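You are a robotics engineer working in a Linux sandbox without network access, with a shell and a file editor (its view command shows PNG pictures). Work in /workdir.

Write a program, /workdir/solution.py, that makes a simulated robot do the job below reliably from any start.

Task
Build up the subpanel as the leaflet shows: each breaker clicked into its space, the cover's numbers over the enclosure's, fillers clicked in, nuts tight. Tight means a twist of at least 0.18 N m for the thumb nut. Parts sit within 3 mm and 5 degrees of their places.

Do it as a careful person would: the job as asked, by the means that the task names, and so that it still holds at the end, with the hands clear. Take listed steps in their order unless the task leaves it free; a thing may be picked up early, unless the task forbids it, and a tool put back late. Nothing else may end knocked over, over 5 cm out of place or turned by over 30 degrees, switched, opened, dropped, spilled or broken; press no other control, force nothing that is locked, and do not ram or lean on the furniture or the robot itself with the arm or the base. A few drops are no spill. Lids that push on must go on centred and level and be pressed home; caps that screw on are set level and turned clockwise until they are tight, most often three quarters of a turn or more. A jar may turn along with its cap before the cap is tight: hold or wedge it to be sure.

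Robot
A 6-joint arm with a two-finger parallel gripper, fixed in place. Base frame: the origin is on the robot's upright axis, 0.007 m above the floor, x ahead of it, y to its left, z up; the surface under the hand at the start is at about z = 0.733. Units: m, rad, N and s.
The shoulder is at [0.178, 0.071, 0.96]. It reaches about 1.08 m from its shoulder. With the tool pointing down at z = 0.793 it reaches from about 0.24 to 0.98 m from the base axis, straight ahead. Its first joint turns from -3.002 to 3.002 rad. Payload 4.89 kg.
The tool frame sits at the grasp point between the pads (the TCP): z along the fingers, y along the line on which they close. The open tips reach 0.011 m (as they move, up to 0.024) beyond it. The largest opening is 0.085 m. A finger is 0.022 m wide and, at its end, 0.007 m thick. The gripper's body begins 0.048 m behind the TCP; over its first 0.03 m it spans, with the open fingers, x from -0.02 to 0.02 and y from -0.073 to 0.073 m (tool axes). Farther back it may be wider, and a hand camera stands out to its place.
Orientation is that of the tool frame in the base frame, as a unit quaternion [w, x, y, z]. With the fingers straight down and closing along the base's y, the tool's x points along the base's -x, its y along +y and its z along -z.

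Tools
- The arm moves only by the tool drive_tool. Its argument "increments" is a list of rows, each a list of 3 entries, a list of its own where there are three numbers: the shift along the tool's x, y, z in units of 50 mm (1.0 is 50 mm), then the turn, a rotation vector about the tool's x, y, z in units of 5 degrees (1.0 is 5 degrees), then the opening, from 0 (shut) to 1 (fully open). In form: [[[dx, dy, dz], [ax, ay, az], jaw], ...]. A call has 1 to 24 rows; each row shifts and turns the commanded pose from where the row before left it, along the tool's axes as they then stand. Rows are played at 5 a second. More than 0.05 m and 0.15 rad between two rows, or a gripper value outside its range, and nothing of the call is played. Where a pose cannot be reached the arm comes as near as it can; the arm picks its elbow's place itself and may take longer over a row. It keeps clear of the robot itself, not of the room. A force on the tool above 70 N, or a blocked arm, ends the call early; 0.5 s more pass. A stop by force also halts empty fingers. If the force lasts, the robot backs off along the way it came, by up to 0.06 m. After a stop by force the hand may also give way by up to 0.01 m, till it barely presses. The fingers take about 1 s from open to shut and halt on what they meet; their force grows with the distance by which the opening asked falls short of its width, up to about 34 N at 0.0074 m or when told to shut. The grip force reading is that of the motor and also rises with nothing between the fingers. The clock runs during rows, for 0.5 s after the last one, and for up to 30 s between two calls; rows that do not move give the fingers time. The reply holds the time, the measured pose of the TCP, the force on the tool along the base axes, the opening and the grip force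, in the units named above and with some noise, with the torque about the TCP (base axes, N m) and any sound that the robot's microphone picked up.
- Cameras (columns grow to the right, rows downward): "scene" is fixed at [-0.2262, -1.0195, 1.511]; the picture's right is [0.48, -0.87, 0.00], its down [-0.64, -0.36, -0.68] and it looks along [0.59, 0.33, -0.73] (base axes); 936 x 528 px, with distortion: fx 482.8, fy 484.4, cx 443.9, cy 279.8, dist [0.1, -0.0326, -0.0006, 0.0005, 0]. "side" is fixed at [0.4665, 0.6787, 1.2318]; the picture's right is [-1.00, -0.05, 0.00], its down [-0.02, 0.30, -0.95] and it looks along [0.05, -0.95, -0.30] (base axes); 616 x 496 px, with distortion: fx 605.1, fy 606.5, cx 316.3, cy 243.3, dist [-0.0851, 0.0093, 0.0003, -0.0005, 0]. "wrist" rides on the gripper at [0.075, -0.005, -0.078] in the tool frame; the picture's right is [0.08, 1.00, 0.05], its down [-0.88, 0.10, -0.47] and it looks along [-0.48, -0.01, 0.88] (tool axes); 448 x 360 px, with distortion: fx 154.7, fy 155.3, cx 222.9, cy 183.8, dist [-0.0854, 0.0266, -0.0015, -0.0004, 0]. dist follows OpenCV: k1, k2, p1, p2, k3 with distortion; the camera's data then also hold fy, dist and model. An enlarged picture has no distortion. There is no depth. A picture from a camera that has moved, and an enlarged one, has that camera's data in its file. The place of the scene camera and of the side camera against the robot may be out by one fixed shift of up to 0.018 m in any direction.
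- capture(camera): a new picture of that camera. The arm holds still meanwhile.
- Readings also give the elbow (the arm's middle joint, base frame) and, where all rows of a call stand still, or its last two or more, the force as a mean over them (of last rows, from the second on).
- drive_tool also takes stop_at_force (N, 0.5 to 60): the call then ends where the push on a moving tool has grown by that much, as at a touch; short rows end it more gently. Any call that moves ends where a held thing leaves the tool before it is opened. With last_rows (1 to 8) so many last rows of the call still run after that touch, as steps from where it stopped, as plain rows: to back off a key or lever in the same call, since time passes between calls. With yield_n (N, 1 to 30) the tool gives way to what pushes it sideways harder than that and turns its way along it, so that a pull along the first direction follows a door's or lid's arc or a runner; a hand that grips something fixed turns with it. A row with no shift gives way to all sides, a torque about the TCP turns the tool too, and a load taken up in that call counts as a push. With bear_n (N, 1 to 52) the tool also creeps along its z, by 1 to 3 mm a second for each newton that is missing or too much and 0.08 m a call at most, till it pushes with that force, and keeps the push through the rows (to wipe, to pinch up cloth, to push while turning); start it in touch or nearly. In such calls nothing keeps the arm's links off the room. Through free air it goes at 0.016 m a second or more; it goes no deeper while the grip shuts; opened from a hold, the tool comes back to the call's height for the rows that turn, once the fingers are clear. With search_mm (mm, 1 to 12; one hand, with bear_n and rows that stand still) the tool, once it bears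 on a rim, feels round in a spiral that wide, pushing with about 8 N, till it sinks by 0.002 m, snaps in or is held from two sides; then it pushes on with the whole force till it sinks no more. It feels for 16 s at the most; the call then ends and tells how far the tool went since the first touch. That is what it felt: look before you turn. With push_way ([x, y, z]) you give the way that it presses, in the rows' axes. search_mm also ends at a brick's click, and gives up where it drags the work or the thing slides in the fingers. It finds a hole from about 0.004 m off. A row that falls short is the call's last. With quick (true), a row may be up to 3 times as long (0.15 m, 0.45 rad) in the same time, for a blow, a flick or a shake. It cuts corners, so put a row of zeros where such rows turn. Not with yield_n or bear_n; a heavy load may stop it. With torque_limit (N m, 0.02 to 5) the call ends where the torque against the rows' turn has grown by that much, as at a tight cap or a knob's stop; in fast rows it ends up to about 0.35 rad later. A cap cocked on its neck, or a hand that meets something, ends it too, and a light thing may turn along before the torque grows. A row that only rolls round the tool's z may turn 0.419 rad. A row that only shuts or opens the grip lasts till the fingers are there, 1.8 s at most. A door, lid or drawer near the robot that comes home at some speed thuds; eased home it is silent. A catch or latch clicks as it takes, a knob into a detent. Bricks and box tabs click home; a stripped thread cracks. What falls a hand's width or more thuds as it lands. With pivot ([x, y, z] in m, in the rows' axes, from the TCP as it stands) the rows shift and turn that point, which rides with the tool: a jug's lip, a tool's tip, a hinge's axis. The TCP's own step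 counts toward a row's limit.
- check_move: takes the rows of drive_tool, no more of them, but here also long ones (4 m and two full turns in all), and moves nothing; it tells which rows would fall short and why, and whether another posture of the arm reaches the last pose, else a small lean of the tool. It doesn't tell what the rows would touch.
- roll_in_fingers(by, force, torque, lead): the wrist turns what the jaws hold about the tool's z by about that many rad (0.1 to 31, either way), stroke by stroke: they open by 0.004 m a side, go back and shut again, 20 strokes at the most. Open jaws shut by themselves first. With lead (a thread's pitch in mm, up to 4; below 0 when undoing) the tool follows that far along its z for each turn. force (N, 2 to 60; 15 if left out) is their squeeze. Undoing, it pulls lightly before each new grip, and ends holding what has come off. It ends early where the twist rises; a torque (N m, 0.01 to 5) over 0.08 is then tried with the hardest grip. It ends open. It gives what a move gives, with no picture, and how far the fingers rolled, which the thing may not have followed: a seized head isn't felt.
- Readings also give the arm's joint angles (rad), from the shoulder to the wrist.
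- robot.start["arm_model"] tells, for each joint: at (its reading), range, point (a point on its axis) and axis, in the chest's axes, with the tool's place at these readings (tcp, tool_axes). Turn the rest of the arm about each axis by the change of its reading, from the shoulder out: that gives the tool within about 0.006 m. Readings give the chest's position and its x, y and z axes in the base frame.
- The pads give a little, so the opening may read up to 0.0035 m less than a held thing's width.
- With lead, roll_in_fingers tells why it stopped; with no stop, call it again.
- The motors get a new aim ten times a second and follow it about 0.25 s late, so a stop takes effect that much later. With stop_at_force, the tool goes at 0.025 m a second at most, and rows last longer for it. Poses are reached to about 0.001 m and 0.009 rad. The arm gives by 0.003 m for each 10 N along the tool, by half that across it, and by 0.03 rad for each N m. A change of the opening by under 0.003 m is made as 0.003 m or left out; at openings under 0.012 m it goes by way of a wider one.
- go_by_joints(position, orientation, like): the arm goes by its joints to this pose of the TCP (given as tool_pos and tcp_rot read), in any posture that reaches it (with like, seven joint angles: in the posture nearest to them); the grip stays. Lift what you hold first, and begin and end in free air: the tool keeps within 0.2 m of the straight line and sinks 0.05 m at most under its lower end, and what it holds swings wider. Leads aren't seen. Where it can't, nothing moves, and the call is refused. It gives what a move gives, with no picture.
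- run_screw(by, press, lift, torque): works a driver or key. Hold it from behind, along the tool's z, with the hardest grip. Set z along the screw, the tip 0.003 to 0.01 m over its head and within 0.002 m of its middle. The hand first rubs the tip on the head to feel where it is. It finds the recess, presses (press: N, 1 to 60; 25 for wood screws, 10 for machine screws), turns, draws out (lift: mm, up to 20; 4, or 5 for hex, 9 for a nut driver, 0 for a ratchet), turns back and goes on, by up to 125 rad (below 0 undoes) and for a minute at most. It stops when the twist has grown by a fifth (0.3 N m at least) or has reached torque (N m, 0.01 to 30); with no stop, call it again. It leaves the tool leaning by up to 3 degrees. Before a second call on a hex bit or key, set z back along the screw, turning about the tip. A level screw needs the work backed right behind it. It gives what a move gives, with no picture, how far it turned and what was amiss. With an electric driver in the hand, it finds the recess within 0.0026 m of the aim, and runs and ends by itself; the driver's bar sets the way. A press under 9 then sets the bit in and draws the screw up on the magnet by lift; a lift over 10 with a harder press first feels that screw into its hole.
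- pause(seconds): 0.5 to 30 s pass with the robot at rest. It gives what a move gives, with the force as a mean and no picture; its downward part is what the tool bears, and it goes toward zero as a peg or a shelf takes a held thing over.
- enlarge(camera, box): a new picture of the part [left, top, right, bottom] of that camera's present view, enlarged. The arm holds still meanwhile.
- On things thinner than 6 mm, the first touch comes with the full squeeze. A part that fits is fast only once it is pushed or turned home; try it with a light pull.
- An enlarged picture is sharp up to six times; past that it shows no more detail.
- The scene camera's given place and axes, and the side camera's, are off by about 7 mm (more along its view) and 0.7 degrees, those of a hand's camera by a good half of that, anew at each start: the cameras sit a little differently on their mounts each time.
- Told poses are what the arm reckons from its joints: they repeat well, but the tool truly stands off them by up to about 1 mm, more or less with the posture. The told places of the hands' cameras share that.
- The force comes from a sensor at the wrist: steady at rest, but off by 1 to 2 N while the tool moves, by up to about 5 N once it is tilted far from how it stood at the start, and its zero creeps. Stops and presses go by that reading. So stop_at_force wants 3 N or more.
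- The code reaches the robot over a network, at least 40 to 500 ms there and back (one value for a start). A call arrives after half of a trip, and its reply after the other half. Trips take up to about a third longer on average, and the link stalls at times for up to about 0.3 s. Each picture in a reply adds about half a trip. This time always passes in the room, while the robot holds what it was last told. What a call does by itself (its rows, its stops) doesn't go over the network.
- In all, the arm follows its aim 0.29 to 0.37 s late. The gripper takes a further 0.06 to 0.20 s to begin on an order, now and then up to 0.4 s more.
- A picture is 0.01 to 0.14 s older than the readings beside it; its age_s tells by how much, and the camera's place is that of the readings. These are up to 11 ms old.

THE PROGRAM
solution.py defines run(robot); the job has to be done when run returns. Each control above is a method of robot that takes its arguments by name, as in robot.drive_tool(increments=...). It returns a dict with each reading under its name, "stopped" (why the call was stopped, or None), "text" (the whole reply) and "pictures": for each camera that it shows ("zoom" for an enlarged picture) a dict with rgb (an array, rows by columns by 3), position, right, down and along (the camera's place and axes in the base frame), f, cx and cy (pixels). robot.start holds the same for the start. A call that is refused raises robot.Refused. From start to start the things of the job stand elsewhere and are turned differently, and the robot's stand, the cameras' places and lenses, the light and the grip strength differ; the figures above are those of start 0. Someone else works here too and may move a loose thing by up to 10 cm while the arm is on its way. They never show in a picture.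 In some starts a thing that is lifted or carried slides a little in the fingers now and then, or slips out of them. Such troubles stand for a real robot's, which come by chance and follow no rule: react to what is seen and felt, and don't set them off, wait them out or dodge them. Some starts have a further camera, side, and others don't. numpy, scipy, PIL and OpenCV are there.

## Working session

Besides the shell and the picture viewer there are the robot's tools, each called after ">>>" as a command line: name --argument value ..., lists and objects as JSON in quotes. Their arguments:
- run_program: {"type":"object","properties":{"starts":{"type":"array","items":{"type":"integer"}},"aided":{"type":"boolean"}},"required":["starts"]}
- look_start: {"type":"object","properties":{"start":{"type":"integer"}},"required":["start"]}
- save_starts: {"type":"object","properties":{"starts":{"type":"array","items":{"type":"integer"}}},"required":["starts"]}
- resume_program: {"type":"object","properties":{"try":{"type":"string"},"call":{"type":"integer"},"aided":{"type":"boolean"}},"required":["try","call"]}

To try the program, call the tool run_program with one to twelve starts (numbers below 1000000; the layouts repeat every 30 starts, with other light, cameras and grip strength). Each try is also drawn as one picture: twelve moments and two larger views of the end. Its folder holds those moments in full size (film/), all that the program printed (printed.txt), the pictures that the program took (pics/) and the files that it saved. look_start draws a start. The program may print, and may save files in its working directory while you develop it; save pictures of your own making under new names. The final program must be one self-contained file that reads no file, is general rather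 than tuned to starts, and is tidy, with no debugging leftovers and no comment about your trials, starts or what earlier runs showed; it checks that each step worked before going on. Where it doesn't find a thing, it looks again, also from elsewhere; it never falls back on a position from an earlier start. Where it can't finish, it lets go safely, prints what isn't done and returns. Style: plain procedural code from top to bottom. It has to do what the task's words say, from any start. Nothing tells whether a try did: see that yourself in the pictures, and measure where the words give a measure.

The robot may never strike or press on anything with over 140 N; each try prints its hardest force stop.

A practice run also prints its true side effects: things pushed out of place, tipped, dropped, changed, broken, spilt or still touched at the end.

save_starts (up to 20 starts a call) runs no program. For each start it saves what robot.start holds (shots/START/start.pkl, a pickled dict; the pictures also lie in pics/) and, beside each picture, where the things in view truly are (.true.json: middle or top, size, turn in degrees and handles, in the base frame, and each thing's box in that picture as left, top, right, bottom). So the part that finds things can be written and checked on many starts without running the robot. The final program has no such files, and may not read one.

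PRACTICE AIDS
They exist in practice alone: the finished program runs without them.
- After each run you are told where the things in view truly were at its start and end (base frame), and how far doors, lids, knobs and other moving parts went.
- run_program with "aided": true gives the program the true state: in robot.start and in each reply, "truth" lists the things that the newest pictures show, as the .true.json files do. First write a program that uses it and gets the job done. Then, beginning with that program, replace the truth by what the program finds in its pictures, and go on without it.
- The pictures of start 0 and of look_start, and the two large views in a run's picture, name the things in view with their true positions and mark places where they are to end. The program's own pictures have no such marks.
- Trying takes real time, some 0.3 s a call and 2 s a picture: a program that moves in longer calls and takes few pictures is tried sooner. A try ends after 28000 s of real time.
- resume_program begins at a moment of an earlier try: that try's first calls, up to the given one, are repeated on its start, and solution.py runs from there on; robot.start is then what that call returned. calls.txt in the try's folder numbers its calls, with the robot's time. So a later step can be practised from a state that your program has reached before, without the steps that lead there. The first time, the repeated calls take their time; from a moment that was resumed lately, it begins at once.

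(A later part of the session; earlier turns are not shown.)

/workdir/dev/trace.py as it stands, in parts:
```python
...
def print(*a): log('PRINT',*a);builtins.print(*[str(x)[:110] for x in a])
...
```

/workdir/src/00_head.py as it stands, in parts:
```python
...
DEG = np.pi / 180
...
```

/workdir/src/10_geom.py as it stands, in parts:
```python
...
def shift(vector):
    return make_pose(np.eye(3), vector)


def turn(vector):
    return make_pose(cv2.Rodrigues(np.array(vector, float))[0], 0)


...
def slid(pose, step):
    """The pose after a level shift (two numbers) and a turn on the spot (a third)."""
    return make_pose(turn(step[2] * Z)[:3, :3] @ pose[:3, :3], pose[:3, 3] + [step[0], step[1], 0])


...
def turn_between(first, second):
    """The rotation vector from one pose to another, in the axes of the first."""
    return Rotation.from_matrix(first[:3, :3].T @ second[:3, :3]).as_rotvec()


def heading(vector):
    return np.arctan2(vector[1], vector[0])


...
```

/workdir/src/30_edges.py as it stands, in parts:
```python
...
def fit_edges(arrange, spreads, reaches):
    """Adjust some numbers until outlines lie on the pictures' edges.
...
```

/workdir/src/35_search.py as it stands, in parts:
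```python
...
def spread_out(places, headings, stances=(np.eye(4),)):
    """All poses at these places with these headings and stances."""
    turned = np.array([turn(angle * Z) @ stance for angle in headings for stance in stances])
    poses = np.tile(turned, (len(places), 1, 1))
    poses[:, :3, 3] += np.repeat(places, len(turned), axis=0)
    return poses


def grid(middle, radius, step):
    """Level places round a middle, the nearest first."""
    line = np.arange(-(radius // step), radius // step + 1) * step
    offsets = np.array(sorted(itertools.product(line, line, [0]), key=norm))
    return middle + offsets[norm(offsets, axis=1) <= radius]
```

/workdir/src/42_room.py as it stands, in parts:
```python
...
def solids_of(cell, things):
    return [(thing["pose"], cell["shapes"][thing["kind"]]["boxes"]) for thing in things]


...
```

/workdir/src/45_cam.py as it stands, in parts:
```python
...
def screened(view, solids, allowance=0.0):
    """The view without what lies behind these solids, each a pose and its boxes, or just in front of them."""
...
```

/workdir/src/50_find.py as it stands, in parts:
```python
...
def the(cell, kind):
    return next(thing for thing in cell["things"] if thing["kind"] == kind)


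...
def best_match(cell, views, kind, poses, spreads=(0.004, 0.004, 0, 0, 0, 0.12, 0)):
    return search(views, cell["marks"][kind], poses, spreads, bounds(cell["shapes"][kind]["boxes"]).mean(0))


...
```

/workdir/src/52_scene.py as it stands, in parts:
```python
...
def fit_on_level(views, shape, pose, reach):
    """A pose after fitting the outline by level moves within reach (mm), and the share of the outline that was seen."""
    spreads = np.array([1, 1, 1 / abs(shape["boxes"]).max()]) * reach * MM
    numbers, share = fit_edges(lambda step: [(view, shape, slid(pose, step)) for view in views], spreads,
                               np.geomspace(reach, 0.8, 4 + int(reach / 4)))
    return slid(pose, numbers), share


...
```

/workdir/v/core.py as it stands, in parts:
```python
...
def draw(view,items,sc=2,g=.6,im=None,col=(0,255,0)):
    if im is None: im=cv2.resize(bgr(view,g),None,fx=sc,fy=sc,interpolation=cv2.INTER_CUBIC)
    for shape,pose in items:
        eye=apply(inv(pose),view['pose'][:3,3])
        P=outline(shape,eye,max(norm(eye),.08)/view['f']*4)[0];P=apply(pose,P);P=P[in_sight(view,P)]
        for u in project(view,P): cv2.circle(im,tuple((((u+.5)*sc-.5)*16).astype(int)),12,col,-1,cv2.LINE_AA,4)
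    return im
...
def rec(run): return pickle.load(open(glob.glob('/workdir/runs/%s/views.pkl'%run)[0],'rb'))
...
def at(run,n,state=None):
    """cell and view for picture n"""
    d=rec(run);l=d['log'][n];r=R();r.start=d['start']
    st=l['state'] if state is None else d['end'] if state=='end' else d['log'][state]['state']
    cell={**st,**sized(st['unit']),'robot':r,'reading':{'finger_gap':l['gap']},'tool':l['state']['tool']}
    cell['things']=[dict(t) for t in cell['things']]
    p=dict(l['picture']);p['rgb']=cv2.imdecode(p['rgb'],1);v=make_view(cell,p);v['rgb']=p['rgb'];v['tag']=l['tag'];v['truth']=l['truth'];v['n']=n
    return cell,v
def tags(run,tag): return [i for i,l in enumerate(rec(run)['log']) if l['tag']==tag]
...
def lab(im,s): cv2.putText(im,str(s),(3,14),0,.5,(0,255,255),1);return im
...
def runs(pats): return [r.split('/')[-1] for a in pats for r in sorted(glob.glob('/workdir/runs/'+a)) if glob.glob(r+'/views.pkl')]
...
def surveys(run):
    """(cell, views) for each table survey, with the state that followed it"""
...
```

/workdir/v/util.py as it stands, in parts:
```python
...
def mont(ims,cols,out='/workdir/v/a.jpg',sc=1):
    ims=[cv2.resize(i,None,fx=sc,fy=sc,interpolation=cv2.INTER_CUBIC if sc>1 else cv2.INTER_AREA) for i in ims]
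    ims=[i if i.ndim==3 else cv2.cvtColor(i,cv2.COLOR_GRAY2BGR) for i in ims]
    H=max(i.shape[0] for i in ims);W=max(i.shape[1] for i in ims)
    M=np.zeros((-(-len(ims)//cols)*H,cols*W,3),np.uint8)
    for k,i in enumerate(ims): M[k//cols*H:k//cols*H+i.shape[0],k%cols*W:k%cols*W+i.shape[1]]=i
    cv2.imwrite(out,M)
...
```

```bash
cd /workdir
for s in 0 1 2 5 7; do echo == $s; awk '/do_job.*filler left 4/{f=1} f' runs/017_start$s/log.txt | grep -v "find_parts\|locate" | cut -c1-130 | awk '/touch_down/{printf "%s ",$5;next} {print}' | head -22; done
```

```text
== 0
 1297 do_job v149 c729 filler left 4 ==========
 1311 close_on v150 c737 nut [ 297.9 -646.9  733.2] h-202.8 up[0. 0. 1.] w26 z[ 0.  0. -1.] gap 25.6
 1317 measure_held v151 c740 sh 0.95 [-0.2  0.2  0.5] [0. 0. 0.] tilted 0.96 [-0.2  1.5  0. ]
 1317 measure_panel v152 c741 enclosure sh 0.95 [ 492.4 -728.4  733.2] h-134.6 up[0. 0. 1.]
5.1  1779   call 1058 heard pop stopped None
 1802 tighten v152 c1063 turned 77.5 twist 0.03
 1802 do_job v152 c1063 nut left 4 ==========
 1802 PRINT Trouble with the nut: it would not run down and tighten
 1816 look_again v152 c1069 [ 598.2 -821.3  730.2] h-127.6 up[0.  0.9 0.5] [ 492.4 -728.4  797.4] h-134.6 up[0. 0. 1.]
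 1816 PRINT Trouble with the nut: the hand did not arrive (None)
 1851 measure_panel v164 c1098 cover sh 0.81 [ 586.9 -706.3  797.4] h-99.7 up[0. 0. 1.]
 1851 look_again v164 c1098 [ 694.6 -835.   730.2] h-132.7 up[0.  0.9 0.5] [ 586.9 -706.3  797.4] h-99.7 up[0. 0. 1.]
 1868 close_on v165 c1106 nut [ 678.2 -363.8  733.2] h-45.5 up[0. 0. 1.] w26 z[ 0.  0. -1.] gap 25.6
 1873 measure_held v166 c1109 sh 0.98 [-0.4  0.2  0.6] [0. 0. 0.] tilted 0.98 [-0.1  1.4  0. ]
 1873 measure_panel v167 c1110 enclosure sh 0.99 [ 587.4 -706.7  733.2] h-99.7 up[0. 0. 1.]
14.4 14.7 14.4 14.5 14.4 14.3 14.4 14.6 14.7 14.6 14.4 14.4 14.4  1935 do_job v167 c1159 nut left 4 ==========
 1935 PRINT Trouble with the nut: it would not go into its seat
0.4  1951 put_down v167 c1166 [ 678.2 -363.8  733.2] h-45.5 up[0. 0. 1.]
 1985 measure_panel v179 c1192 cover sh 0.95 [ 586.9 -706.4  797.4] h-99.6 up[0. 0. 1.]
 1985 look_again v179 c1192 [ 694.6 -835.   730.2] h-132.7 up[0.  0.9 0.5] [ 586.9 -706.4  797.4] h-99.6 up[0. 0. 1.]
 2008 close_on v182 c1204 nut [ 251.2 -724.1  733.2] h66.0 up[0. 0. 1.] w26 z[ 0.  0. -1.] gap 25.6
 2012 measure_held v183 c1207 sh 0.93 [0.2 0.4 1. ] [0. 0. 0.] tilted 0.93 [ 0.   1.7 -0. ]
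== 1
 1171 do_job v123 c626 filler left 4 ==========
 1190 close_on v125 c637 nut [568.9 -68.3 741.9] h-107.0 up[0. 0. 1.] w25 z[ 0.  0. -1.] gap 25.2
 1195 measure_held v126 c640 sh 0.95 [-0.1 -0.1 -0.3] [ 0.  0. -0.] tilted 0.98 [ 0.   1.4 -0. ]
 1195 measure_panel v127 c641 enclosure sh 0.72 [ 728.1 -268.9  741.9] h-12.8 up[0. 0. 1.]
13.1 7.5  1696 tighten v127 c933 turned 77.4 twist 0.01
 1696 do_job v127 c933 nut left 4 ==========
 1696 PRINT Trouble with the nut: it would not run down and tighten
 1706 look_again v127 c938 [ 973.1 -186.7  729.5] h-99.2 up[0.  0.9 0.5] [ 728.1 -268.9  805. ] h-12.8 up[0. 0. 1.]
 1706 PRINT Trouble with the nut: the hand did not arrive (None)
 1745 measure_panel v139 c966 cover sh 0.88 [ 735.7 -264.5  805. ] h-14.5 up[0. 0. 1.]
 1745 look_again v139 c966 [ 973.1 -186.7  729.5] h-99.2 up[0.  0.9 0.5] [ 735.7 -264.5  805. ] h-14.5 up[0. 0. 1.]
 1768 close_on v141 c977 nut [732.7  24.9 741.9] h-188.7 up[0. 0. 1.] w25 z[ 0.  0. -1.] gap 25.2
 1773 measure_held v142 c980 sh 0.92 [-0.   0.2 -0.3] [ 0.  0. -0.] tilted 0.94 [ 0.2  1.7 -0. ]
 1773 measure_panel v143 c981 enclosure sh 0.57 [ 734.9 -263.1  741.9] h-14.1 up[0. 0. 1.]
14.8 14.7 14.8 14.6 14.8 14.7 14.8 14.6 14.6 14.9 14.8 14.6 14.5  1841 do_job v143 c1031 nut left 4 ==========
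 1841 PRINT Trouble with the nut: it would not go into its seat
 1843   call 1033 heard thud stopped stopped in row 9: the held thing left the tool; the commanded pose is now the measured one
 1846 put_down v143 c1033 [732.7  24.9 741.9] h-188.7 up[0. 0. 1.]
 1885 measure_panel v155 c1061 cover sh 0.91 [ 735.6 -264.   805. ] h-14.4 up[0. 0. 1.]
 1885 look_again v155 c1061 [ 973.1 -186.7  729.5] h-99.2 up[0.  0.9 0.5] [ 735.6 -264.   805. ] h-14.4 up[0. 0. 1.]
 1903 close_on v156 c1069 nut [691.5 -97.8 741.9] h-124.4 up[0. 0. 1.] w25 z[ 0.  0. -1.] gap 25.7
 1908 measure_held v157 c1072 sh 0.93 [-0.1 -0.1  0.3] [0. 0. 0.] tilted 0.94 [-0.   1.7  0. ]
== 2
 1016 do_job v85 c557 filler left 4 ==========
 1044 close_on v88 c570 nut [727.7  69.1 748.6] h83.6 up[0. 0. 1.] w25 z[ 0.  0. -1.] gap 24.8
 1048 measure_held v89 c573 sh 0.96 [0.7 0.4 0.4] [0. 0. 0.] tilted 0.99 [-0.   1.8  0. ]
 1048 measure_panel v90 c574 enclosure sh 0.88 [848.7  58.7 748.6] h-82.8 up[0. 0. 1.]
6.1  1365 tighten v90 c745 turned 53.4 twist 0.41
 1379 measure_panel v91 c751 cover sh 0.85 [848.   65.2 810.9] h-83.1 up[0. 0. 1.]
 1379 do_job v91 c751 nut left 3 ==========
 1394 close_on v92 c759 nut [641.2   3.9 748.6] h-119.6 up[0. 0. 1.] w25 z[ 0.  0. -1.] gap 24.8
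 1400 measure_held v93 c762 sh 0.99 [0.3 0.3 0.2] [0. 0. 0.] tilted 0.99 [ 0.1  1.4 -0. ]
 1400 measure_panel v94 c763 enclosure sh 0.85 [850.1  65.3 748.6] h-83.0 up[0. 0. 1.]
6.3  1617 tighten v94 c847 turned 43.1 twist 0.95
 1623 measure_panel v95 c852 cover sh 0.84 [846.8  63.4 810.9] h-83.5 up[0. 0. 1.]
 1623 do_job v95 c852 nut left 2 ==========
 1641 close_on v97 c862 nut [ 717.8 -225.4  748.6] h-188.9 up[0. 0. 1.] w25 z[ 0.  0. -1.] gap 24.5
 1646 measure_held v98 c865 sh 0.97 [-0.2  0.  -0. ] [0. 0. 0.] tilted 0.97 [ 0.2  1.5 -0. ]
 1646 measure_panel v99 c866 enclosure sh 0.91 [847.1  65.1 748.6] h-83.5 up[0. 0. 1.]
9.4  2186 tighten v99 c1225 turned 77.5 twist 0.11
 2186 do_job v99 c1225 nut left 2 ==========
 2186 PRINT Trouble with the nut: it would not run down and tighten
 2194 look_again v99 c1230 [1066.8   79.1  746.6] h-81.6 up[0.  0.9 0.5] [847.1  65.1 810.9] h-83.5 up[0. 0. 1.]
 2194 PRINT Trouble with the nut: the hand did not arrive (None)
 2204 look_again v99 c1235 [1066.8   79.1  746.6] h-81.6 up[0.  0.9 0.5] [847.1  65.1 810.9] h-83.5 up[0. 0. 1.]
== 5
 1239 do_job v120 c684 filler left 4 ==========
 1272 close_on v123 c696 nut [628.4  -6.2 743.2] h-170.9 up[0. 0. 1.] w23 z[ 0.  0. -1.] gap 23.5
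 1279 measure_held v124 c699 sh 0.95 [-0.   0.5 -0.6] [ 0.  0. -0.] tilted 0.95 [ 0.  1. -0.]
 1279 measure_panel v125 c700 enclosure sh 0.87 [ 749.5 -118.2  743.2] h-85.8 up[0. 0. 1.]
5.1  1849 tighten v125 c1116 turned 77.4 twist 0.08
 1849 do_job v125 c1116 nut left 4 ==========
 1849 PRINT Trouble with the nut: it would not run down and tighten
 1859 look_again v125 c1121 [983.3 -68.5 734.7] h-81.3 up[0.  0.9 0.5] [ 749.5 -118.2  801.9] h-85.8 up[0. 0. 1.]
 1859 PRINT Trouble with the nut: the hand did not arrive (None)
 1898 measure_panel v137 c1149 cover sh 0.80 [ 745.2 -111.5  801.9] h-86.5 up[0. 0. 1.]
 1898 look_again v137 c1149 [983.3 -68.5 734.7] h-81.3 up[0.  0.9 0.5] [ 745.2 -111.5  801.9] h-86.5 up[0. 0. 1.]
 1919 close_on v139 c1159 nut [ 727.4 -338.5  743.2] h-240.9 up[0. 0. 1.] w23 z[ 0.  0. -1.] gap 23.2
 1924 measure_held v140 c1162 sh 0.81 [0.1 0.3 0.1] [ 0.  0. -0.] tilted 0.82 [ 0.  1. -0.]
 1924 measure_panel v141 c1163 enclosure sh 0.96 [ 745.8 -112.6  743.2] h-86.6 up[0. 0. 1.]
13.5 13.6 13.5 13.7 13.5 13.3 13.8 13.5 13.6 13.5 13.4 13.6 13.6  1989 do_job v141 c1209 nut left 4 ==========
 1989 PRINT Trouble with the nut: it would not go into its seat
0.2  2004 put_down v141 c1216 [ 727.4 -338.5  743.2] h-240.9 up[0. 0. 1.]
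 2046 measure_panel v153 c1243 cover sh 0.94 [ 745.4 -113.3  801.9] h-86.6 up[0. 0. 1.]
 2046 look_again v153 c1243 [983.3 -68.5 734.7] h-81.3 up[0.  0.9 0.5] [ 745.4 -113.3  801.9] h-86.6 up[0. 0. 1.]
 2068 close_on v155 c1254 nut [548.9 -53.6 743.2] h-255.9 up[0. 0. 1.] w23 z[ 0.  0. -1.] gap 23.5
 2075 measure_held v156 c1257 sh 0.84 [-0.4  0.5  0.1] [ 0.  0. -0.] tilted 0.88 [ 0.1  1.1 -0. ]
 2075 measure_panel v157 c1258 enclosure sh 0.83 [ 746.3 -112.   743.2] h-86.6 up[0. 0. 1.]
== 7
 1034 do_job v88 c553 filler left 4 ==========
 1050 close_on v90 c562 nut [460.9 280.6 748.5] h-98.2 up[0. 0. 1.] w26 z[ 0.  0. -1.] gap 25.6
 1054 measure_held v91 c565 sh 0.99 [-0.4 -0.2  0.4] [0. 0. 0.] tilted 0.99 [-0.1  0.8  0. ]
 1054 measure_panel v92 c566 enclosure sh 0.82 [518.7 431.7 748.5] h-30.0 up[0. 0. 1.]
5.3  1244 tighten v92 c643 turned 37.7 twist 0.82
 1251 measure_panel v93 c648 cover sh 0.97 [517.7 430.4 812.9] h-30.0 up[0. 0. 1.]
 1251 do_job v93 c648 nut left 3 ==========
 1266 close_on v94 c656 nut [457.9 232.1 748.5] h23.6 up[0. 0. 1.] w26 z[ 0.  0. -1.] gap 25.6
 1270 measure_held v95 c659 sh 0.98 [-0.6  0.3  0.3] [0. 0. 0.] tilted 0.99 [ 0.   1.6 -0. ]
 1270 measure_panel v96 c660 enclosure sh 0.72 [517.9 430.5 748.5] h-29.9 up[0. 0. 1.]
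4.9  1506 tighten v96 c775 turned 43.0 twist 0.77
 1512 measure_panel v97 c780 cover sh 0.98 [516.6 431.4 812.9] h-29.9 up[0. 0. 1.]
 1512 do_job v97 c780 nut left 2 ==========
 1515 do_job v97 c781 nut left 2 ==========
 1515 PRINT Trouble with the nut: the hand did not arrive (None)
 1557 measure_panel v109 c810 cover sh 0.99 [517.6 431.2 812.9] h-29.9 up[0. 0. 1.]
 1557 look_again v109 c810 [643.9 649.7 746.3] h-30.7 up[0.  0.9 0.5] [517.6 431.2 812.9] h-29.9 up[0. 0. 1.]
 1580 close_on v112 c823 nut [309.3 595.3 748.5] h-181.7 up[0. 0. 1.] w26 z[ 0.  0. -1.] gap 25.6
 1585 measure_held v113 c826 sh 0.99 [ 0.  -0.1  0.4] [0. 0. 0.] tilted 0.99 [ 0.   1.3 -0. ]
 1585 measure_panel v114 c827 enclosure sh 0.92 [515.6 432.4 748.5] h-29.8 up[0. 0. 1.]
9.3  1777 tighten v114 c905 turned 37.8 twist 0.74
 1783 measure_panel v115 c910 cover sh 0.96 [515.7 432.4 812.9] h-30.0 up[0. 0. 1.]
```

```bash
cd /workdir && awk '$1>=742 && $1<=800' runs/017_start0/moves.txt | sed 's/stopped in row/R/; s/: the.*//' | tr -s ' ' | cut -c1-120; echo; awk '$1>=1050 && $1<=1070' runs/017_start0/moves.txt | sed 's/stopped in row/R/; s/: the.*//' | tr -s ' '| cut -c1-120
```

```text
742 1319 set_in [ 568.8 -560.7 868. ] F [-0.6 -0.2 -0.3] T [ -1. -10. 2.] gap 25.6 
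743 1320 set_in [ 568.2 -561.1 850.1] F [-0.2 0.3 -0.1] T [-8. -3. 3.] gap 25.6 
744 1321 settle [ 568.2 -561. 850. ] F [-0.1 0.2 0. ] T [-5. -2. 3.] gap 25.6 
745 1322 settle [ 569.4 -560.6 849.2] F [ 0.1 0.3 -0.2] T [-6. -1. 4.] gap 25.6 
746 1323 settle [ 570. -561.8 848.6] F [-0.5 0.5 -0.5] T [-9. -6. 3.] gap 25.6 
747 1326 touch_down [ 569.4 -561.1 834. ] F [-0.2 0.6 0.5] T [-14. 5. 6.] gap 25.6 R 13
748 1328 set_gap [ 569.4 -561.1 834. ] F [0.2 0.6 0.1] T [-10. 3. 6.] gap 41.6 
749 1332 tighten [ 569.4 -561. 833.7] F [-0.2 0.1 0.1] T [-3. -4. 3.] gap 41.6 
750 1334 set_gap [ 569.1 -561.1 833.8] F [-0.8 0.2 0.6] T [-10. 3. 4.] gap 25.2 
751 1339 tighten [ 569.2 -560.4 833.4] F [0.1 4.1 0.3] T [-1. -2. 6.] gap 25.2 
752 1344 tighten [ 570. -561.3 832.8] F [ 2.6 1.3 -0.1] T [-4. -3. 5.] gap 25.2 
753 1346 set_gap [ 569.1 -561.8 832.7] F [ 0.1 0.1 -0.5] T [-5. 0. 4.] gap 41.2 
754 1351 tighten [ 569. -561.6 832.5] F [ 0.1 -0.1 0.5] T [-2. -1. 4.] gap 41.2 
755 1356 tighten [ 569. -561.6 832.9] F [-0.9 0.5 -0.2] T [ -8. -13. 3.] gap 41.2 
756 1357 set_gap [ 569.4 -561.4 833. ] F [1.6 0.6 0.5] T [ -4. -12. 3.] gap 25.9 
757 1362 tighten [ 569.2 -560.7 832.7] F [-1.6 2.8 3. ] T [ 8. -3. 4.] gap 25.9 
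758 1368 tighten [ 569.8 -561.6 832.3] F [3. 1. 0.2] T [-7. 2. 5.] gap 25.9 
759 1369 set_gap [ 569.4 -561.7 832.1] F [-0.3 0.5 -0.4] T [-9. -5. 3.] gap 41.6 
760 1374 tighten [ 569.3 -561.6 831.9] F [-0.6 0.2 -0.3] T [ -6. -10. 4.] gap 41.6 
761 1379 tighten [ 569.3 -561.6 831.8] F [ 0.1 -0.2 -0.2] T [1. 1. 2.] gap 41.6 
762 1380 set_gap [ 569.5 -561.5 831.9] F [ 1.2 0. -0.1] T [ 2. -2. 2.] gap 25.6 
763 1386 tighten [ 569.4 -561. 831.4] F [-1. 2.4 1. ] T [-2. 0. 4.] gap 25.6 
764 1391 tighten [ 569.7 -561.2 831. ] F [-0.4 0.4 -0.5] T [-25. 19. 6.] gap 25.6 
765 1392 set_gap [ 569.6 -561.2 830.9] F [-0.3 0.2 -0.3] T [-6. -6. 4.] gap 41.6 
766 1398 tighten [ 570. -561.4 831.1] F [-0.1 -0.4 -0.6] T [ 1. -4. 3.] gap 41.6 
767 1402 tighten [ 570. -561.4 831. ] F [-0.1 0.1 -0.4] T [-3. -2. 3.] gap 41.6 
768 1404 set_gap [ 569.8 -561.5 831.1] F [-1.4 -0.3 -0.3] T [-3. -2. 4.] gap 25.6 
769 1410 tighten [ 569.4 -560.7 830.6] F [-1.9 2.9 0.7] T [-12. -1. 5.] gap 25.6 
770 1415 tighten [ 569.8 -561.4 830.1] F [ 2.9 1.5 -0.5] T [-11. -4. 6.] gap 25.6 
771 1416 set_gap [ 569.5 -561.6 829.9] F [-0.7 0.5 0.6] T [ -8. -11. 4.] gap 41.6 
772 1422 tighten [ 569.5 -561.4 830. ] F [ 0.2 -0.3 -0.4] T [2. 0. 5.] gap 41.6 
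773 1426 tighten [ 569.5 -561.4 830. ] F [-0.3 0.3 -0.2] T [-7. -6. 4.] gap 41.6 
774 1427 set_gap [ 569.5 -561.4 830.1] F [-0.4 0.4 0. ] T [-9. -8. 3.] gap 25.6 
775 1433 tighten [ 569.5 -560.9 829.6] F [-1.9 2.5 0.1] T [-11. -7. 5.] gap 25.6 
776 1438 tighten [ 569.9 -561.3 829. ] F [2. 1. 0.4] T [-6. -7. 6.] gap 25.6 
777 1439 set_gap [ 569.9 -561.3 829. ] F [0. 0.2 0.1] T [-5. -2. 3.] gap 41.6 
778 1445 tighten [ 569.4 -561.8 828.9] F [-0.3 0.1 -0.2] T [-4. -6. 4.] gap 41.6 
779 1449 tighten [ 569.4 -561.7 828.8] F [-0.4 0.1 -0.2] T [-5. -6. 4.] gap 41.6 
780 1450 set_gap [ 569.7 -561.6 829. ] F [0.8 0.7 0.4] T [ -8. -16. 6.] gap 25.6 
781 1456 tighten [ 569.5 -560.8 828.5] F [-2.1 2.9 3.6] T [ 1. -13. 7.] gap 25.6 
782 1460 tighten [ 569.7 -561.2 828.3] F [ 1.1 -0.6 0.8] T [-17. -9. -22.] gap 25.6 R 19
783 1461 tighten [ 569.7 -561.2 828.3] F [ 1. -1.1 0.2] T [ 53. -1. -23.] gap 25.6 R 3
784 1462 tighten [ 569.7 -561.2 828.2] F [-0.6 1.3 1.5] T [ 20. 0. -28.] gap 25.6 R 2
785 1463 tighten [ 569.7 -561.2 828.2] F [ 0.4 -2.8 -0.1] T [ 30. -20. -27.] gap 25.6 R 2
786 1464 tighten [ 569.7 -561.2 828.2] F [-0.3 -0.2 -1.3] T [-44. 3. -30.] gap 25.6 R 2
787 1465 tighten [ 569.7 -561.2 828.1] F [-1.1 1.6 1.2] T [ 2. -3. -35.] gap 25.6 R 2
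788 1466 set_gap [ 569.7 -561.2 828.1] F [-0.5 -0.2 -0.3] T [ 0. -10. 3.] gap 41.6 
789 1472 tighten [ 570. -561.3 830. ] F [-0.8 -0.2 0. ] T [ 1. -12. 3.] gap 41.6 
790 1475 tighten [ 569.8 -561.3 832.3] F [ 0.2 -0.5 -0.7] T [4. 0. 4.] gap 41.6 
791 1477 set_gap [ 569.5 -561.4 832.1] F [-3. 0. 0.1] T [ 15. -52. -11.] gap 25.9 
792 1478 tighten [ 569.6 -561.4 832. ] F [ 1.9 -0.7 -0.5] T [-15. 47. -36.] gap 25.9 R 2
793 1479 tighten [ 569.5 -561.3 832. ] F [-0.3 0.2 -0.1] T [ -5. -49. -38.] gap 25.9 R 2
794 1480 tighten [ 569.4 -561.3 831.9] F [-1.9 1. 0.5] T [ 7. -62. -40.] gap 25.9 R 2
795 1480 tighten [ 569.3 -561.3 831.8] F [-1.6 0.5 0.8] T [ 5. -63. -40.] gap 25.9 R 2
796 1481 tighten [ 569. -561.3 831.7] F [ 0.3 -0.4 -0.4] T [ -7. 40. -42.] gap 25.9 R 2
797 1482 tighten [ 569. -561.3 831.6] F [1.7 0. 0.1] T [-18. 57. -44.] gap 25.9 R 2
798 1483 tighten [ 568.8 -561.3 831.6] F [-1.1 1. 0.8] T [ 5. -41. -44.] gap 25.9 R 2
799 1484 tighten [ 568.7 -561.3 831.5] F [1. 0.4 0.1] T [-15. -22. -43.] gap 25.9 R 2
800 1485 tighten [ 568.6 -561.3 831.5] F [ 1.8 -0.8 0.1] T [-11. 30. -42.] gap 25.9 R 2

1050 1760 tighten [ 565.7 -564.6 830.7] F [-3.4 -2.5 -0.2] T [-10. -6. 7.] gap 0.0 
1051 1761 set_gap [ 567. -563. 830.4] F [-1.6 1.8 0.1] T [ 1. -12. 6.] gap 41.9 
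1052 1764 tighten [ 567.8 -563.1 830.1] F [-0.7 0.2 0.3] T [ -3. -11. 5.] gap 41.9 
1053 1765 tighten [ 568.9 -562.4 830.1] F [-0.5 0.4 -0.2] T [-8. -9. 5.] gap 41.9 
1054 1766 set_gap [ 568.5 -562.6 830.4] F [-0.4 0.2 0.3] T [-5. -8. 4.] gap 0.0 
1055 1772 tighten [ 568.8 -562.6 829.1] F [-0.1 -0.8 0.7] T [ 0. -1. 3.] gap 0.0 
1056 1777 tighten [ 567.7 -563.7 830. ] F [-3.5 -2.9 1.1] T [-2. -2. 10.] gap 0.0 
1057 1779 set_gap [ 567.9 -564. 831. ] F [-1.5 -1.6 2.5] T [ -1. -14. 8.] gap 43.2 
1058 1784 tighten [ 569.4 -562.6 831. ] F [0.4 2.2 3.7] T [-17. -16. -72.] gap 41.9 pop
1059 1788 tighten [ 568. -562.5 829.6] F [-1.8 -0.7 1.6] T [-7. -8. 2.] gap 42.8 
1060 1790 set_gap [ 568.5 -561.9 829.7] F [-0.3 0.2 0.5] T [-6. -6. 3.] gap 0.0 
1061 1796 tighten [ 568.1 -562.7 828.4] F [-0.8 0.1 -0.4] T [ -5. -13. 6.] gap 0.0 
1062 1801 tighten [ 568.8 -562. 828. ] F [-0.4 0.1 0.2] T [-2. -8. 5.] gap 0.0 
1063 1802 tighten [ 568.9 -562.2 826.9] F [-0.8 -0.2 0.1] T [ 1. -14. 5.] gap 0.0 
1064 1803 set_gap [ 569.4 -562.1 827. ] F [-1.1 -0.4 0.2] T [ 3. -17. 6.] gap 16.0 
1065 1805 let_go [ 569.3 -559.9 857.4] F [-0.3 0.2 0.1] T [-6. -7. 2.] gap 16.0 
1066 1806 let_go [ 570.1 -557.9 887.5] F [-0.5 -0.2 -0.3] T [-1. -9. 3.] gap 16.0 
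1067 1807 raise_hand [ 570.5 -556.5 912.2] F [-0.6 -0.1 0. ] T [ -1. -10. 3.] gap 16.0 
1068 1813 travel [ 549.9 -224.4 1020.8] F [-1.4 -0.3 -0.1] T [ 2. -21. 6.] gap 85.1 
1069 1816 travel [ 486.2 -94.5 1077.2] F [-0.6 -0.1 -0.5] T [ -4. -12. 6.] gap 85.1 
1070 1817 set_gap [ 486.4 -94.7 1077.2] F [-0.5 -0.1 -0.5] T [ -4. -11. 5.] gap 85.1 
```

```bash
cd /workdir && awk '$1>=770 && $1<=784' runs/017_start7/moves.txt | sed 's/stopped in row/R/; s/: the.*//' | tr -s ' ' | cut -c1-120; sed -n 778,784p runs/017_start7/calls.txt | cut -c1-400; cat dev/mech4.py
```

```text
770 1501 tighten [698.5 400. 844.2] F [0.9 0. 0.4] T [ 2. 18. -59.] gap 25.3 R 2
771 1502 tighten [698.5 400. 844.2] F [ 1.1 -0.1 0.1] T [ 0. 20. -53.] gap 25.3 R 2
772 1503 tighten [698.5 400.1 844.2] F [ 0.7 -0.1 0.1] T [ 1. 14. -48.] gap 25.3 R 2
773 1504 tighten [698.5 400. 844.2] F [0.8 0. 0.3] T [ 0. 16. -40.] gap 25.3 R 2
774 1505 tighten [698.4 400.1 844.2] F [ 0.6 -0.1 -0.1] T [-1. 14. 75.] gap 25.6 R 3
775 1506 tighten [698.2 399.9 844.1] F [-2.4 -1.4 1.9] T [ 0. 3. 37.] gap 25.6 
776 1507 set_gap [698.2 399.9 844.1] F [0.7 0. 0.1] T [ 0. 17. -3.] gap 42.0 
777 1508 let_go [698.2 399.7 874.2] F [ 0.8 -0.2 0.1] T [ 2. 16. -1.] gap 42.0 
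778 1509 let_go [698.2 400.1 904. ] F [ 0.7 -0.3 0.3] T [ 2. 14. -4.] gap 42.0 
779 1512 travel [540.2 470.3 948.6] F [1.1 0.7 0.6] T [-10. 20. -6.] gap 42.0 
781 1515 travel [316.8 608.6 874. ] F [ 1.2 -0.2 0.2] T [ 1. 24. -3.] gap 42.0 
782 1516 set_gap [316.8 608.6 874. ] F [1.1 0. 0.3] T [-1. 24. -4.] gap 58.0 
783 1518 let_go [316.7 608.5 903.7] F [0.8 0. 0. ] T [-3. 16. -5.] gap 58.0 
784 1519 let_go [316.4 608.6 934.2] F [1. 0. 0.] T [-2. 19. -3.] gap 58.0 
778 1509.4 s drive_tool
779 1512.0 s drive_tool
780 1512.1 s enlarge
781 1515.0 s drive_tool
782 1516.3 s drive_tool
783 1517.7 s drive_tool
784 1518.6 s drive_tool
def run(robot):
    st=pickle.loads(ARM)
    cell=dict(robot=robot,arm=measure_arm(st),correction=np.eye(4),gap=0)
    take_reading(cell,robot.pause(seconds=.5));cell['aim']=cell['tool']
    u=.376/360;E=shift([.555,.389,.737])@turn(-39*DEG*Z)
    G=shift((5*u+tip_reach(24*u))*Z)@turn(np.pi*Y)
    S=E@shift(np.r_[STUDS[0],RIM+SHEET]*u)@shift([.001,-.002,0]);ref=S@shift(G[:3,3])
    def at(z,roll):
        p=shift(z*Z)@S@G
        return p@turn((roll-posture_of(cell['arm'],p)[5])*Z)
    def roll(a,step=.3,down=0,**o):
        n=int(np.ceil(abs(a)/step))
        r=take_reading(cell,robot.drive_tool(increments=[[[0,0,down/n/.05],[0,0,a/n/(5*DEG)],cell['gap']/OPEN]]*n,**o))
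        cell['aim']=cell['tool'] if r['stopped'] or 'bear_n' in o else cell['aim']@turn(a*Z)@shift(down*Z)
        say(cell,'roll %.2f'%r['joint angles'][6],ref);return r
    set_gap(cell,.036);roll(-4.7,step=.41,down=-.002);set_gap(cell,0)
    for k in range(45):
        r=roll(.12)
        if r['stopped'] or 'heard' in r:break
    set_gap(cell,.036)
    drive(cell,[shift(.08*Z)@cell['aim']]);p=robot.capture(camera='wrist');print([t for t in tr(robot,'nut',p['truth']) if norm(t['centre'][:2]-S[:2,3])<.03])
ARM= b'\x80\x04\x95\xa2\x03\x00\x00\x00\x00\x00\x00}\x94(\x8c\tarm_model\x94}\x94(\x8c\x02at\x94]\x94(G?\xf5\xd5\xb05\xbdQ/G\xbf\x9b\xb2\xfe\xc5m\\\xfbG\x00\x00\x00\x00\x00\x00\x00\x00G?\xfc\xde~\xa5\xf8L\xadG?\xfcq\xd3\xedR~RG?\xf9!Bo\xe7\x18\xa8G?\xf5\xd6l\xf4\x1f!-e\x8c\x05range\x94]\x94(]\x94(G\xc0\x07\xbc\x89\xf4\n(xG@\x07\xbc\x89\xf4\n(xe]\x94(G\xbf\xfa\x87i\xec,\xe4eG?\xffF\xbc\xe8S;\x10e]\x94(G\x00\x00\x00\x00\x00\x00\x00\x00G\x00\x00\x00\x00\x00\x00\x00\x00e]\x94(G?\xa1\xdf\xb98\x9bR\x00G@\x06\xe6\x12\x83\x90B\xd9e]\x94(G\xbf\xf2nC\xaay\xbb\xaeG@\x13\x0f\x1a\x9f\xbev\xc9e]\x94(G\xc0\x07\xbc\x89\xf4\n(xG@\x07\xbc\x89\xf4\n(xe]\x94(G\xc0\x08oD\x91)\x88\x90G@\x08oD\x91)\x88\x90ee\x8c\x05point\x94]\x94(]\x94(G?\xae\xb8Q\xeb\x85\x1e\xb8G\x00\x00\x00\x00\x00\x00\x00\x00G\x00\x00\x00\x00\x00\x00\x00\x00e]\x94(G\xbf\xb39\xc0\xeb\xed\xfaDG?\x9c\xfa\xac\xd9\xe8>BG\x00\x00\x00\x00\x00\x00\x00\x00e]\x94(G\xbf\xb39\xc0\xeb\xed\xfaDG?\x9c\xfa\xac\xd9\xe8>BG\x00\x00\x00\x00\x00\x00\x00\x00e]\x94(G?\xaa\x02u%F\n\xa6G\xbf\x84\x12\x05\xbc\x01\xa3nG?\xdb/\xecV\xd5\xcf\xabe]\x94(G?\xc0\x8c\xe7\x03\xaf\xb7\xe9G?\xd7g\xa0\xf9\tk\xbaG?\xd6\n\xa6L/\x83{e]\x94(G?tz\xe1G\xae\x14{G?\xd9\x11\x9c\xe0u\xf6\xfdG?\xd6\n\xa6L/\x83{e]\x94(G?\x9a\x1c\xac\x081&\xe9G?\xdfW>\xab6z\x10G?\xcfK\xc6\xa7\xef\x9d\xb2ee\x8c\x04axis\x94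]\x94(]\x94(G\x00\x00\x00\x00\x00\x00\x00\x00G\x00\x00\x00\x00\x00\x00\x00\x00G?\xf0\x00\x00\x00\x00\x00\x00e]\x94(G\xbf\xefRT`\xaad\xc3G?\xca3\x9c\x0e\xbe\xdf\xa4G\x00\x00\x00\x00\x00\x00\x00\x00e]\x94(G\x00\x00\x00\x00\x00\x00\x00\x00G\x00\x00\x00\x00\x00\x00\x00\x00G\x00\x00\x00\x00\x00\x00\x00\x00e]\x94(G\xbf\xefRT`\xaad\xc3G?\xca3\x9c\x0e\xbe\xdf\xa4G\x00\x00\x00\x00\x00\x00\x00\x00e]\x94(G?\xefRT`\xaad\xc3G\xbf\xca3\x9c\x0e\xbe\xdf\xa4G\x00\x00\x00\x00\x00\x00\x00\x00e]\x94(G\xbf\xca3\x9c\x0e\xbe\xdf\xa4G\xbf\xefRT`\xaad\xc3G\xbf@bM\xd2\xf1\xa9\xfce]\x94(G\x00\x00\x00\x00\x00\x00\x00\x00G?@bM\xd2\xf1\xa9\xfcG\xbf\xf0\x00\x00\x00\x00\x00\x00ee\x8c\x06slides\x94]\x94(\x89\x89\x89\x89\x89\x89\x89e\x8c\x03tcp\x94]\x94(G?\x9a\x1c\xac\x081&\xe9G?\xdfW>\xab6z\x10G?\xba6\xe2\xeb\x1cC-e\x8c\ttool_axes\x94]\x94(]\x94(G\xbf\xf0\x00\x00\x00\x00\x00\x00G?*6\xe2\xeb\x1cC-G\x00\x00\x00\x00\x00\x00\x00\x00e]\x94(G?*6\xe2\xeb\x1cC-G?\xf0\x00\x00\x00\x00\x00\x00G?@bM\xd2\xf1\xa9\xfce]\x94(G\x00\x00\x00\x00\x00\x00\x00\x00G?@bM\xd2\xf1\xa9\xfcG\xbf\xf0\x00\x00\x00\x00\x00\x00eeu\x8c\x0echest position\x94]\x94(G\x80\x00\x00\x00\x00\x00\x00\x00G?\x1a6\xe2\xeb\x1cC-G?\xee\xb8Q\xeb\x85\x1e\xb8eu.'
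```

```bash
cd /workdir/v && export OMP_NUM_THREADS=1
cat lf3.py; grep -h "read_leaflet\|find_large.*leaflet" ../runs/017*/log.txt; python3 - <<'E'
from core import *
for run in runs(['017*']):
    L=rec(run)['log'];A=np.array([np.r_[norm(l['state']['aim'][:3,3]-l['state']['tool'][:3,3])*1e3,norm(turn_between(l['state']['aim'],l['state']['tool']))/DEG] for l in L])
    print(run,'survey',A[:22].max(0),'median',np.median(A,0),'p90',np.percentile(A,90,axis=0),'max',A.max(0))
ims=[]
for run in runs(['017*']):
    for n in tags(run,'read_leaflet'):
        cell,v=at(run,n);ims.append(lab(draw(v,[(cell['shapes']['leaflet'],the(cell,'leaflet')['pose'])],1,1),'%s %d'%(run,n)))
mont(ims,3,sc=.8)
E
```

```text
from core import *
import sys,core
ims=[]
core.travel=lambda *a:None
for run in sorted(sum([glob.glob('../runs/'+a) for a in sys.argv[1:]],[])):
  run=run[8:]
  for n in tags(run,'read_leaflet'):
    cell,v=at(run,n);core.look=lambda *a:v
    def tr_(f,e,a):
        if f.f_code.co_name!='read_leaflet':return
        def loc(fr,ev,a):
            if ev=='return':
                l=fr.f_locals;im=cv2.cvtColor(cv2.resize((np.exp(l['plate'][...,0])*240).astype(np.uint8),None,fx=2,fy=2),cv2.COLOR_GRAY2BGR)
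                for c in 90+space_x(np.arange(12))/2: cv2.circle(im,(int(2*c),92),1,(255,0,255),-1)
                ims.append(lab(im,run+' %.2f '%l['score']+''.join(k[0] for k in l['row'])))
            return loc
        return loc
    sys.settrace(tr_)
    try: read_leaflet(cell,0)
    except RuntimeError: pass
    sys.settrace(None)
mont(ims,4,sc=.8)
   34 find_large v13 c28 leaflet 0.70
   68 read_leaflet v22 c46 0.77 ggrrbyybrbff
   34 find_large v13 c28 leaflet 0.74
   71 read_leaflet v22 c46 0.37 bgyrbbbbbbbb
  113 find_large v36 c78 leaflet 0.75
  147 read_leaflet v45 c96 0.56 ggrrbyybrbff
   38 find_large v13 c28 leaflet 0.79
   73 read_leaflet v22 c46 0.87 ggrrbyybrbff
   32 find_large v13 c28 leaflet 0.77
   64 read_leaflet v22 c46 0.76 ggrrbyybrbff
   34 find_large v13 c28 leaflet 0.74
   67 read_leaflet v22 c46 0.32 rffgggrrbyyb
  104 find_large v36 c78 leaflet 0.75
  136 read_leaflet v45 c96 0.34 rfbggrrbyybr
  173 find_large v59 c128 leaflet 0.74
  204 read_leaflet v68 c146 0.52 ggrrbyybrbfy
   32 find_large v13 c28 leaflet 0.78
   64 read_leaflet v22 c46 0.80 ggrrbyybrbff
017_start0 survey [2.67 0.52] median [1.36 0.32] p90 [2.56 0.5 ] max [3.52 0.85]
017_start1 survey [2.35 0.6 ] median [1.41 0.33] p90 [2.34 0.48] max [4.37 0.68]
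017_start2 survey [2.77 0.47] median [1.68 0.34] p90 [3.79 0.68] max [7.7  1.87]
017_start5 survey [2.02 0.47] median [1.22 0.29] p90 [2.77 0.47] max [4.59 0.69]
017_start6 survey [2.62 0.47] median [1.98 0.38] p90 [4.32 0.63] max [7.22 0.81]
017_start7 survey [1.85 0.46] median [1.32 0.28] p90 [3.07 0.52] max [8.7  1.97]
```

View /workdir/v/a.jpg

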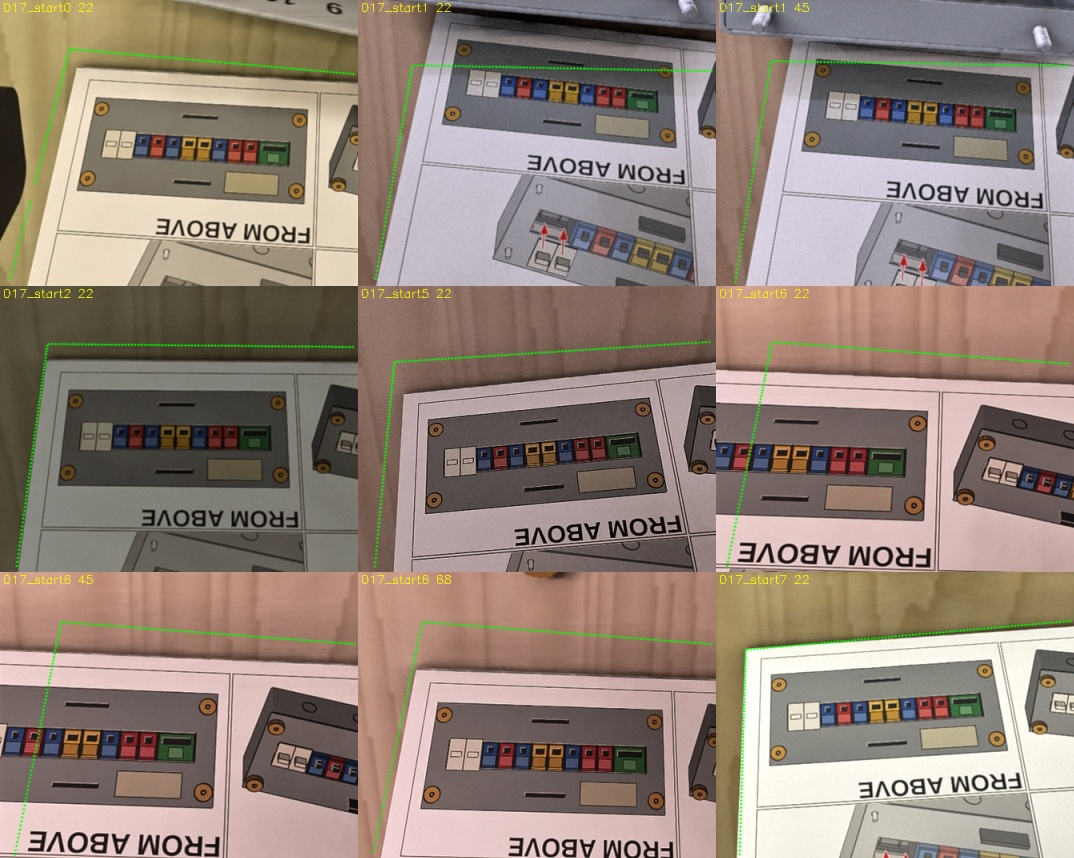

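```bash
cd /workdir/v && export OMP_NUM_THREADS=1 && cat > lf4.py <<'E'
from core import *
import time
ims=[]
for run in runs(sys.argv[1:]):
  for cell,V in list(surveys(run))[:3]:
    if len(cell['things'])<6: continue
    t=the(cell,'leaflet');k=t['pose'];t0=time.time()
    W=[screened(v,solids_of(cell,[the(cell,'enclosure')])) for v in V]
    poses=spread_out(grid(np.r_[k[:2,3],cell['table']],.2,.02),heading(k[:3,0])+np.arange(-40,41,8)*DEG,[turn(60*DEG*X)])
    p,s=best_match(cell,W,'leaflet',poses,(0.01, 0.01, 0, 0, 0, 0.06, 0))
    sh=cell['shapes']['leaflet']
    F=[fit_on_level(W,sh,p,r) for r in(12,24,40)];q=max(F,key=lambda f:f[1])[0]
    n,s2=fit_edges(lambda n:[(v,sh,shift(n[3]*Z)@slid(q,n)@turn(n[5]*X)@np.diag([1+n[4]]*3+[1])) for v in W],[.005,.005,.02,.005,.02,.02],(8,6,4,3,2,1))
    print(run,V[0]['n'],'%.2f'%s,np.array([f[1] for f in F]),(inv(p)@q)[:3,3]*1e3,'free %.2f z %.1f sc %.3f tilt %.1f'%(s2,n[3]*1e3,n[4],n[5]/DEG),'%.0fs'%(time.time()-t0))
    ims.append(draw(V[7],[(sh,q)],1,1))
mont(ims[:12],4,sc=.6)
E
python3 lf4.py '017_start[0-2]' 015_start0 016_start3 > /tmp/o & python3 lf4.py '017_start[5-7]' 016_start4; wait; cat /tmp/o
```

```text
017_start5 3 0.78 [0.54 0.88 0.88] [ -3.09   7.5  -12.99] free 0.93 z 4.2 sc -0.014 tilt 1.0 1s
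017_start5 74 0.79 [0.57 0.91 0.91] [ -4.01   7.38 -12.78] free 0.93 z 4.7 sc -0.013 tilt 0.4 1s
017_start5 105 0.79 [0.62 0.89 0.89] [ -4.8    6.97 -12.08] free 0.92 z 4.9 sc -0.014 tilt 0.3 1s
017_start6 49 0.78 [0.9  0.97 0.97] [ -3.23   6.23 -10.79] free 0.99 z 4.7 sc -0.003 tilt 0.2 1s
017_start7 3 0.90 [0.85 0.85 0.85] [ 2.02  1.43 -2.47] free 0.85 z 3.5 sc -0.009 tilt 0.2 1s
017_start7 98 0.90 [0.87 0.87 0.87] [ 2.96  1.52 -2.64] free 0.99 z 3.7 sc -0.021 tilt -0.1 1s
017_start7 116 0.90 [0.82 0.82 0.82] [ 2.28  1.3  -2.25] free 0.84 z 3.7 sc -0.009 tilt 0.2 1s
016_start4 26 0.81 [0.72 0.72 0.72] [-0.57  3.38 -5.85] free 0.85 z 5.1 sc -0.011 tilt -0.2 1s
016_start4 57 0.85 [0.7 0.7 0.7] [ 1.42  2.88 -4.99] free 0.99 z 6.2 sc -0.019 tilt -0.9 1s
017_start0 3 0.82 [0.86 0.86 0.86] [ 1.11  2.8  -4.84] free 1.00 z 3.0 sc -0.012 tilt 0.0 1s
017_start0 37 0.83 [0.86 0.86 0.86] [ 2.76  3.67 -6.35] free 1.00 z 2.9 sc -0.011 tilt 0.1 1s
017_start0 54 0.84 [0.89 0.89 0.89] [ 2.31  3.42 -5.93] free 1.00 z 3.0 sc -0.011 tilt -0.1 1s
017_start1 26 0.78 [0.62 0.8  0.8 ] [ 6.09 -2.34  4.05] free 0.84 z 3.5 sc 0.001 tilt -0.5 1s
017_start1 108 0.79 [0.82 0.83 0.83] [  8.85   9.89 -17.13] free 0.85 z 3.4 sc 0.002 tilt 0.6 1s
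017_start2 3 0.86 [0.98 0.98 0.98] [ 0.58  2.79 -4.84] free 1.00 z 1.1 sc -0.008 tilt 1.5 1s
017_start2 100 0.87 [0.94 0.94 0.94] [-0.67  3.87 -6.7 ] free 1.00 z 2.1 sc -0.007 tilt 0.4 1s
015_start0 3 0.82 [0.86 0.86 0.86] [ 2.2   3.07 -5.31] free 1.00 z 3.2 sc -0.012 tilt -0.0 1s
016_start3 3 0.81 [0.7  0.79 0.79] [12.61  3.73 -6.47] free 0.82 z 4.6 sc 0.003 tilt 0.1 1s
016_start3 42 0.80 [0.65 0.79 0.79] [13.05  4.77 -8.25] free 0.82 z 4.7 sc 0.004 tilt 0.1 1s
016_start3 59 0.80 [0.68 0.81 0.81] [12.34  3.95 -6.85] free 0.81 z 4.4 sc 0.003 tilt -0.1 1s
```

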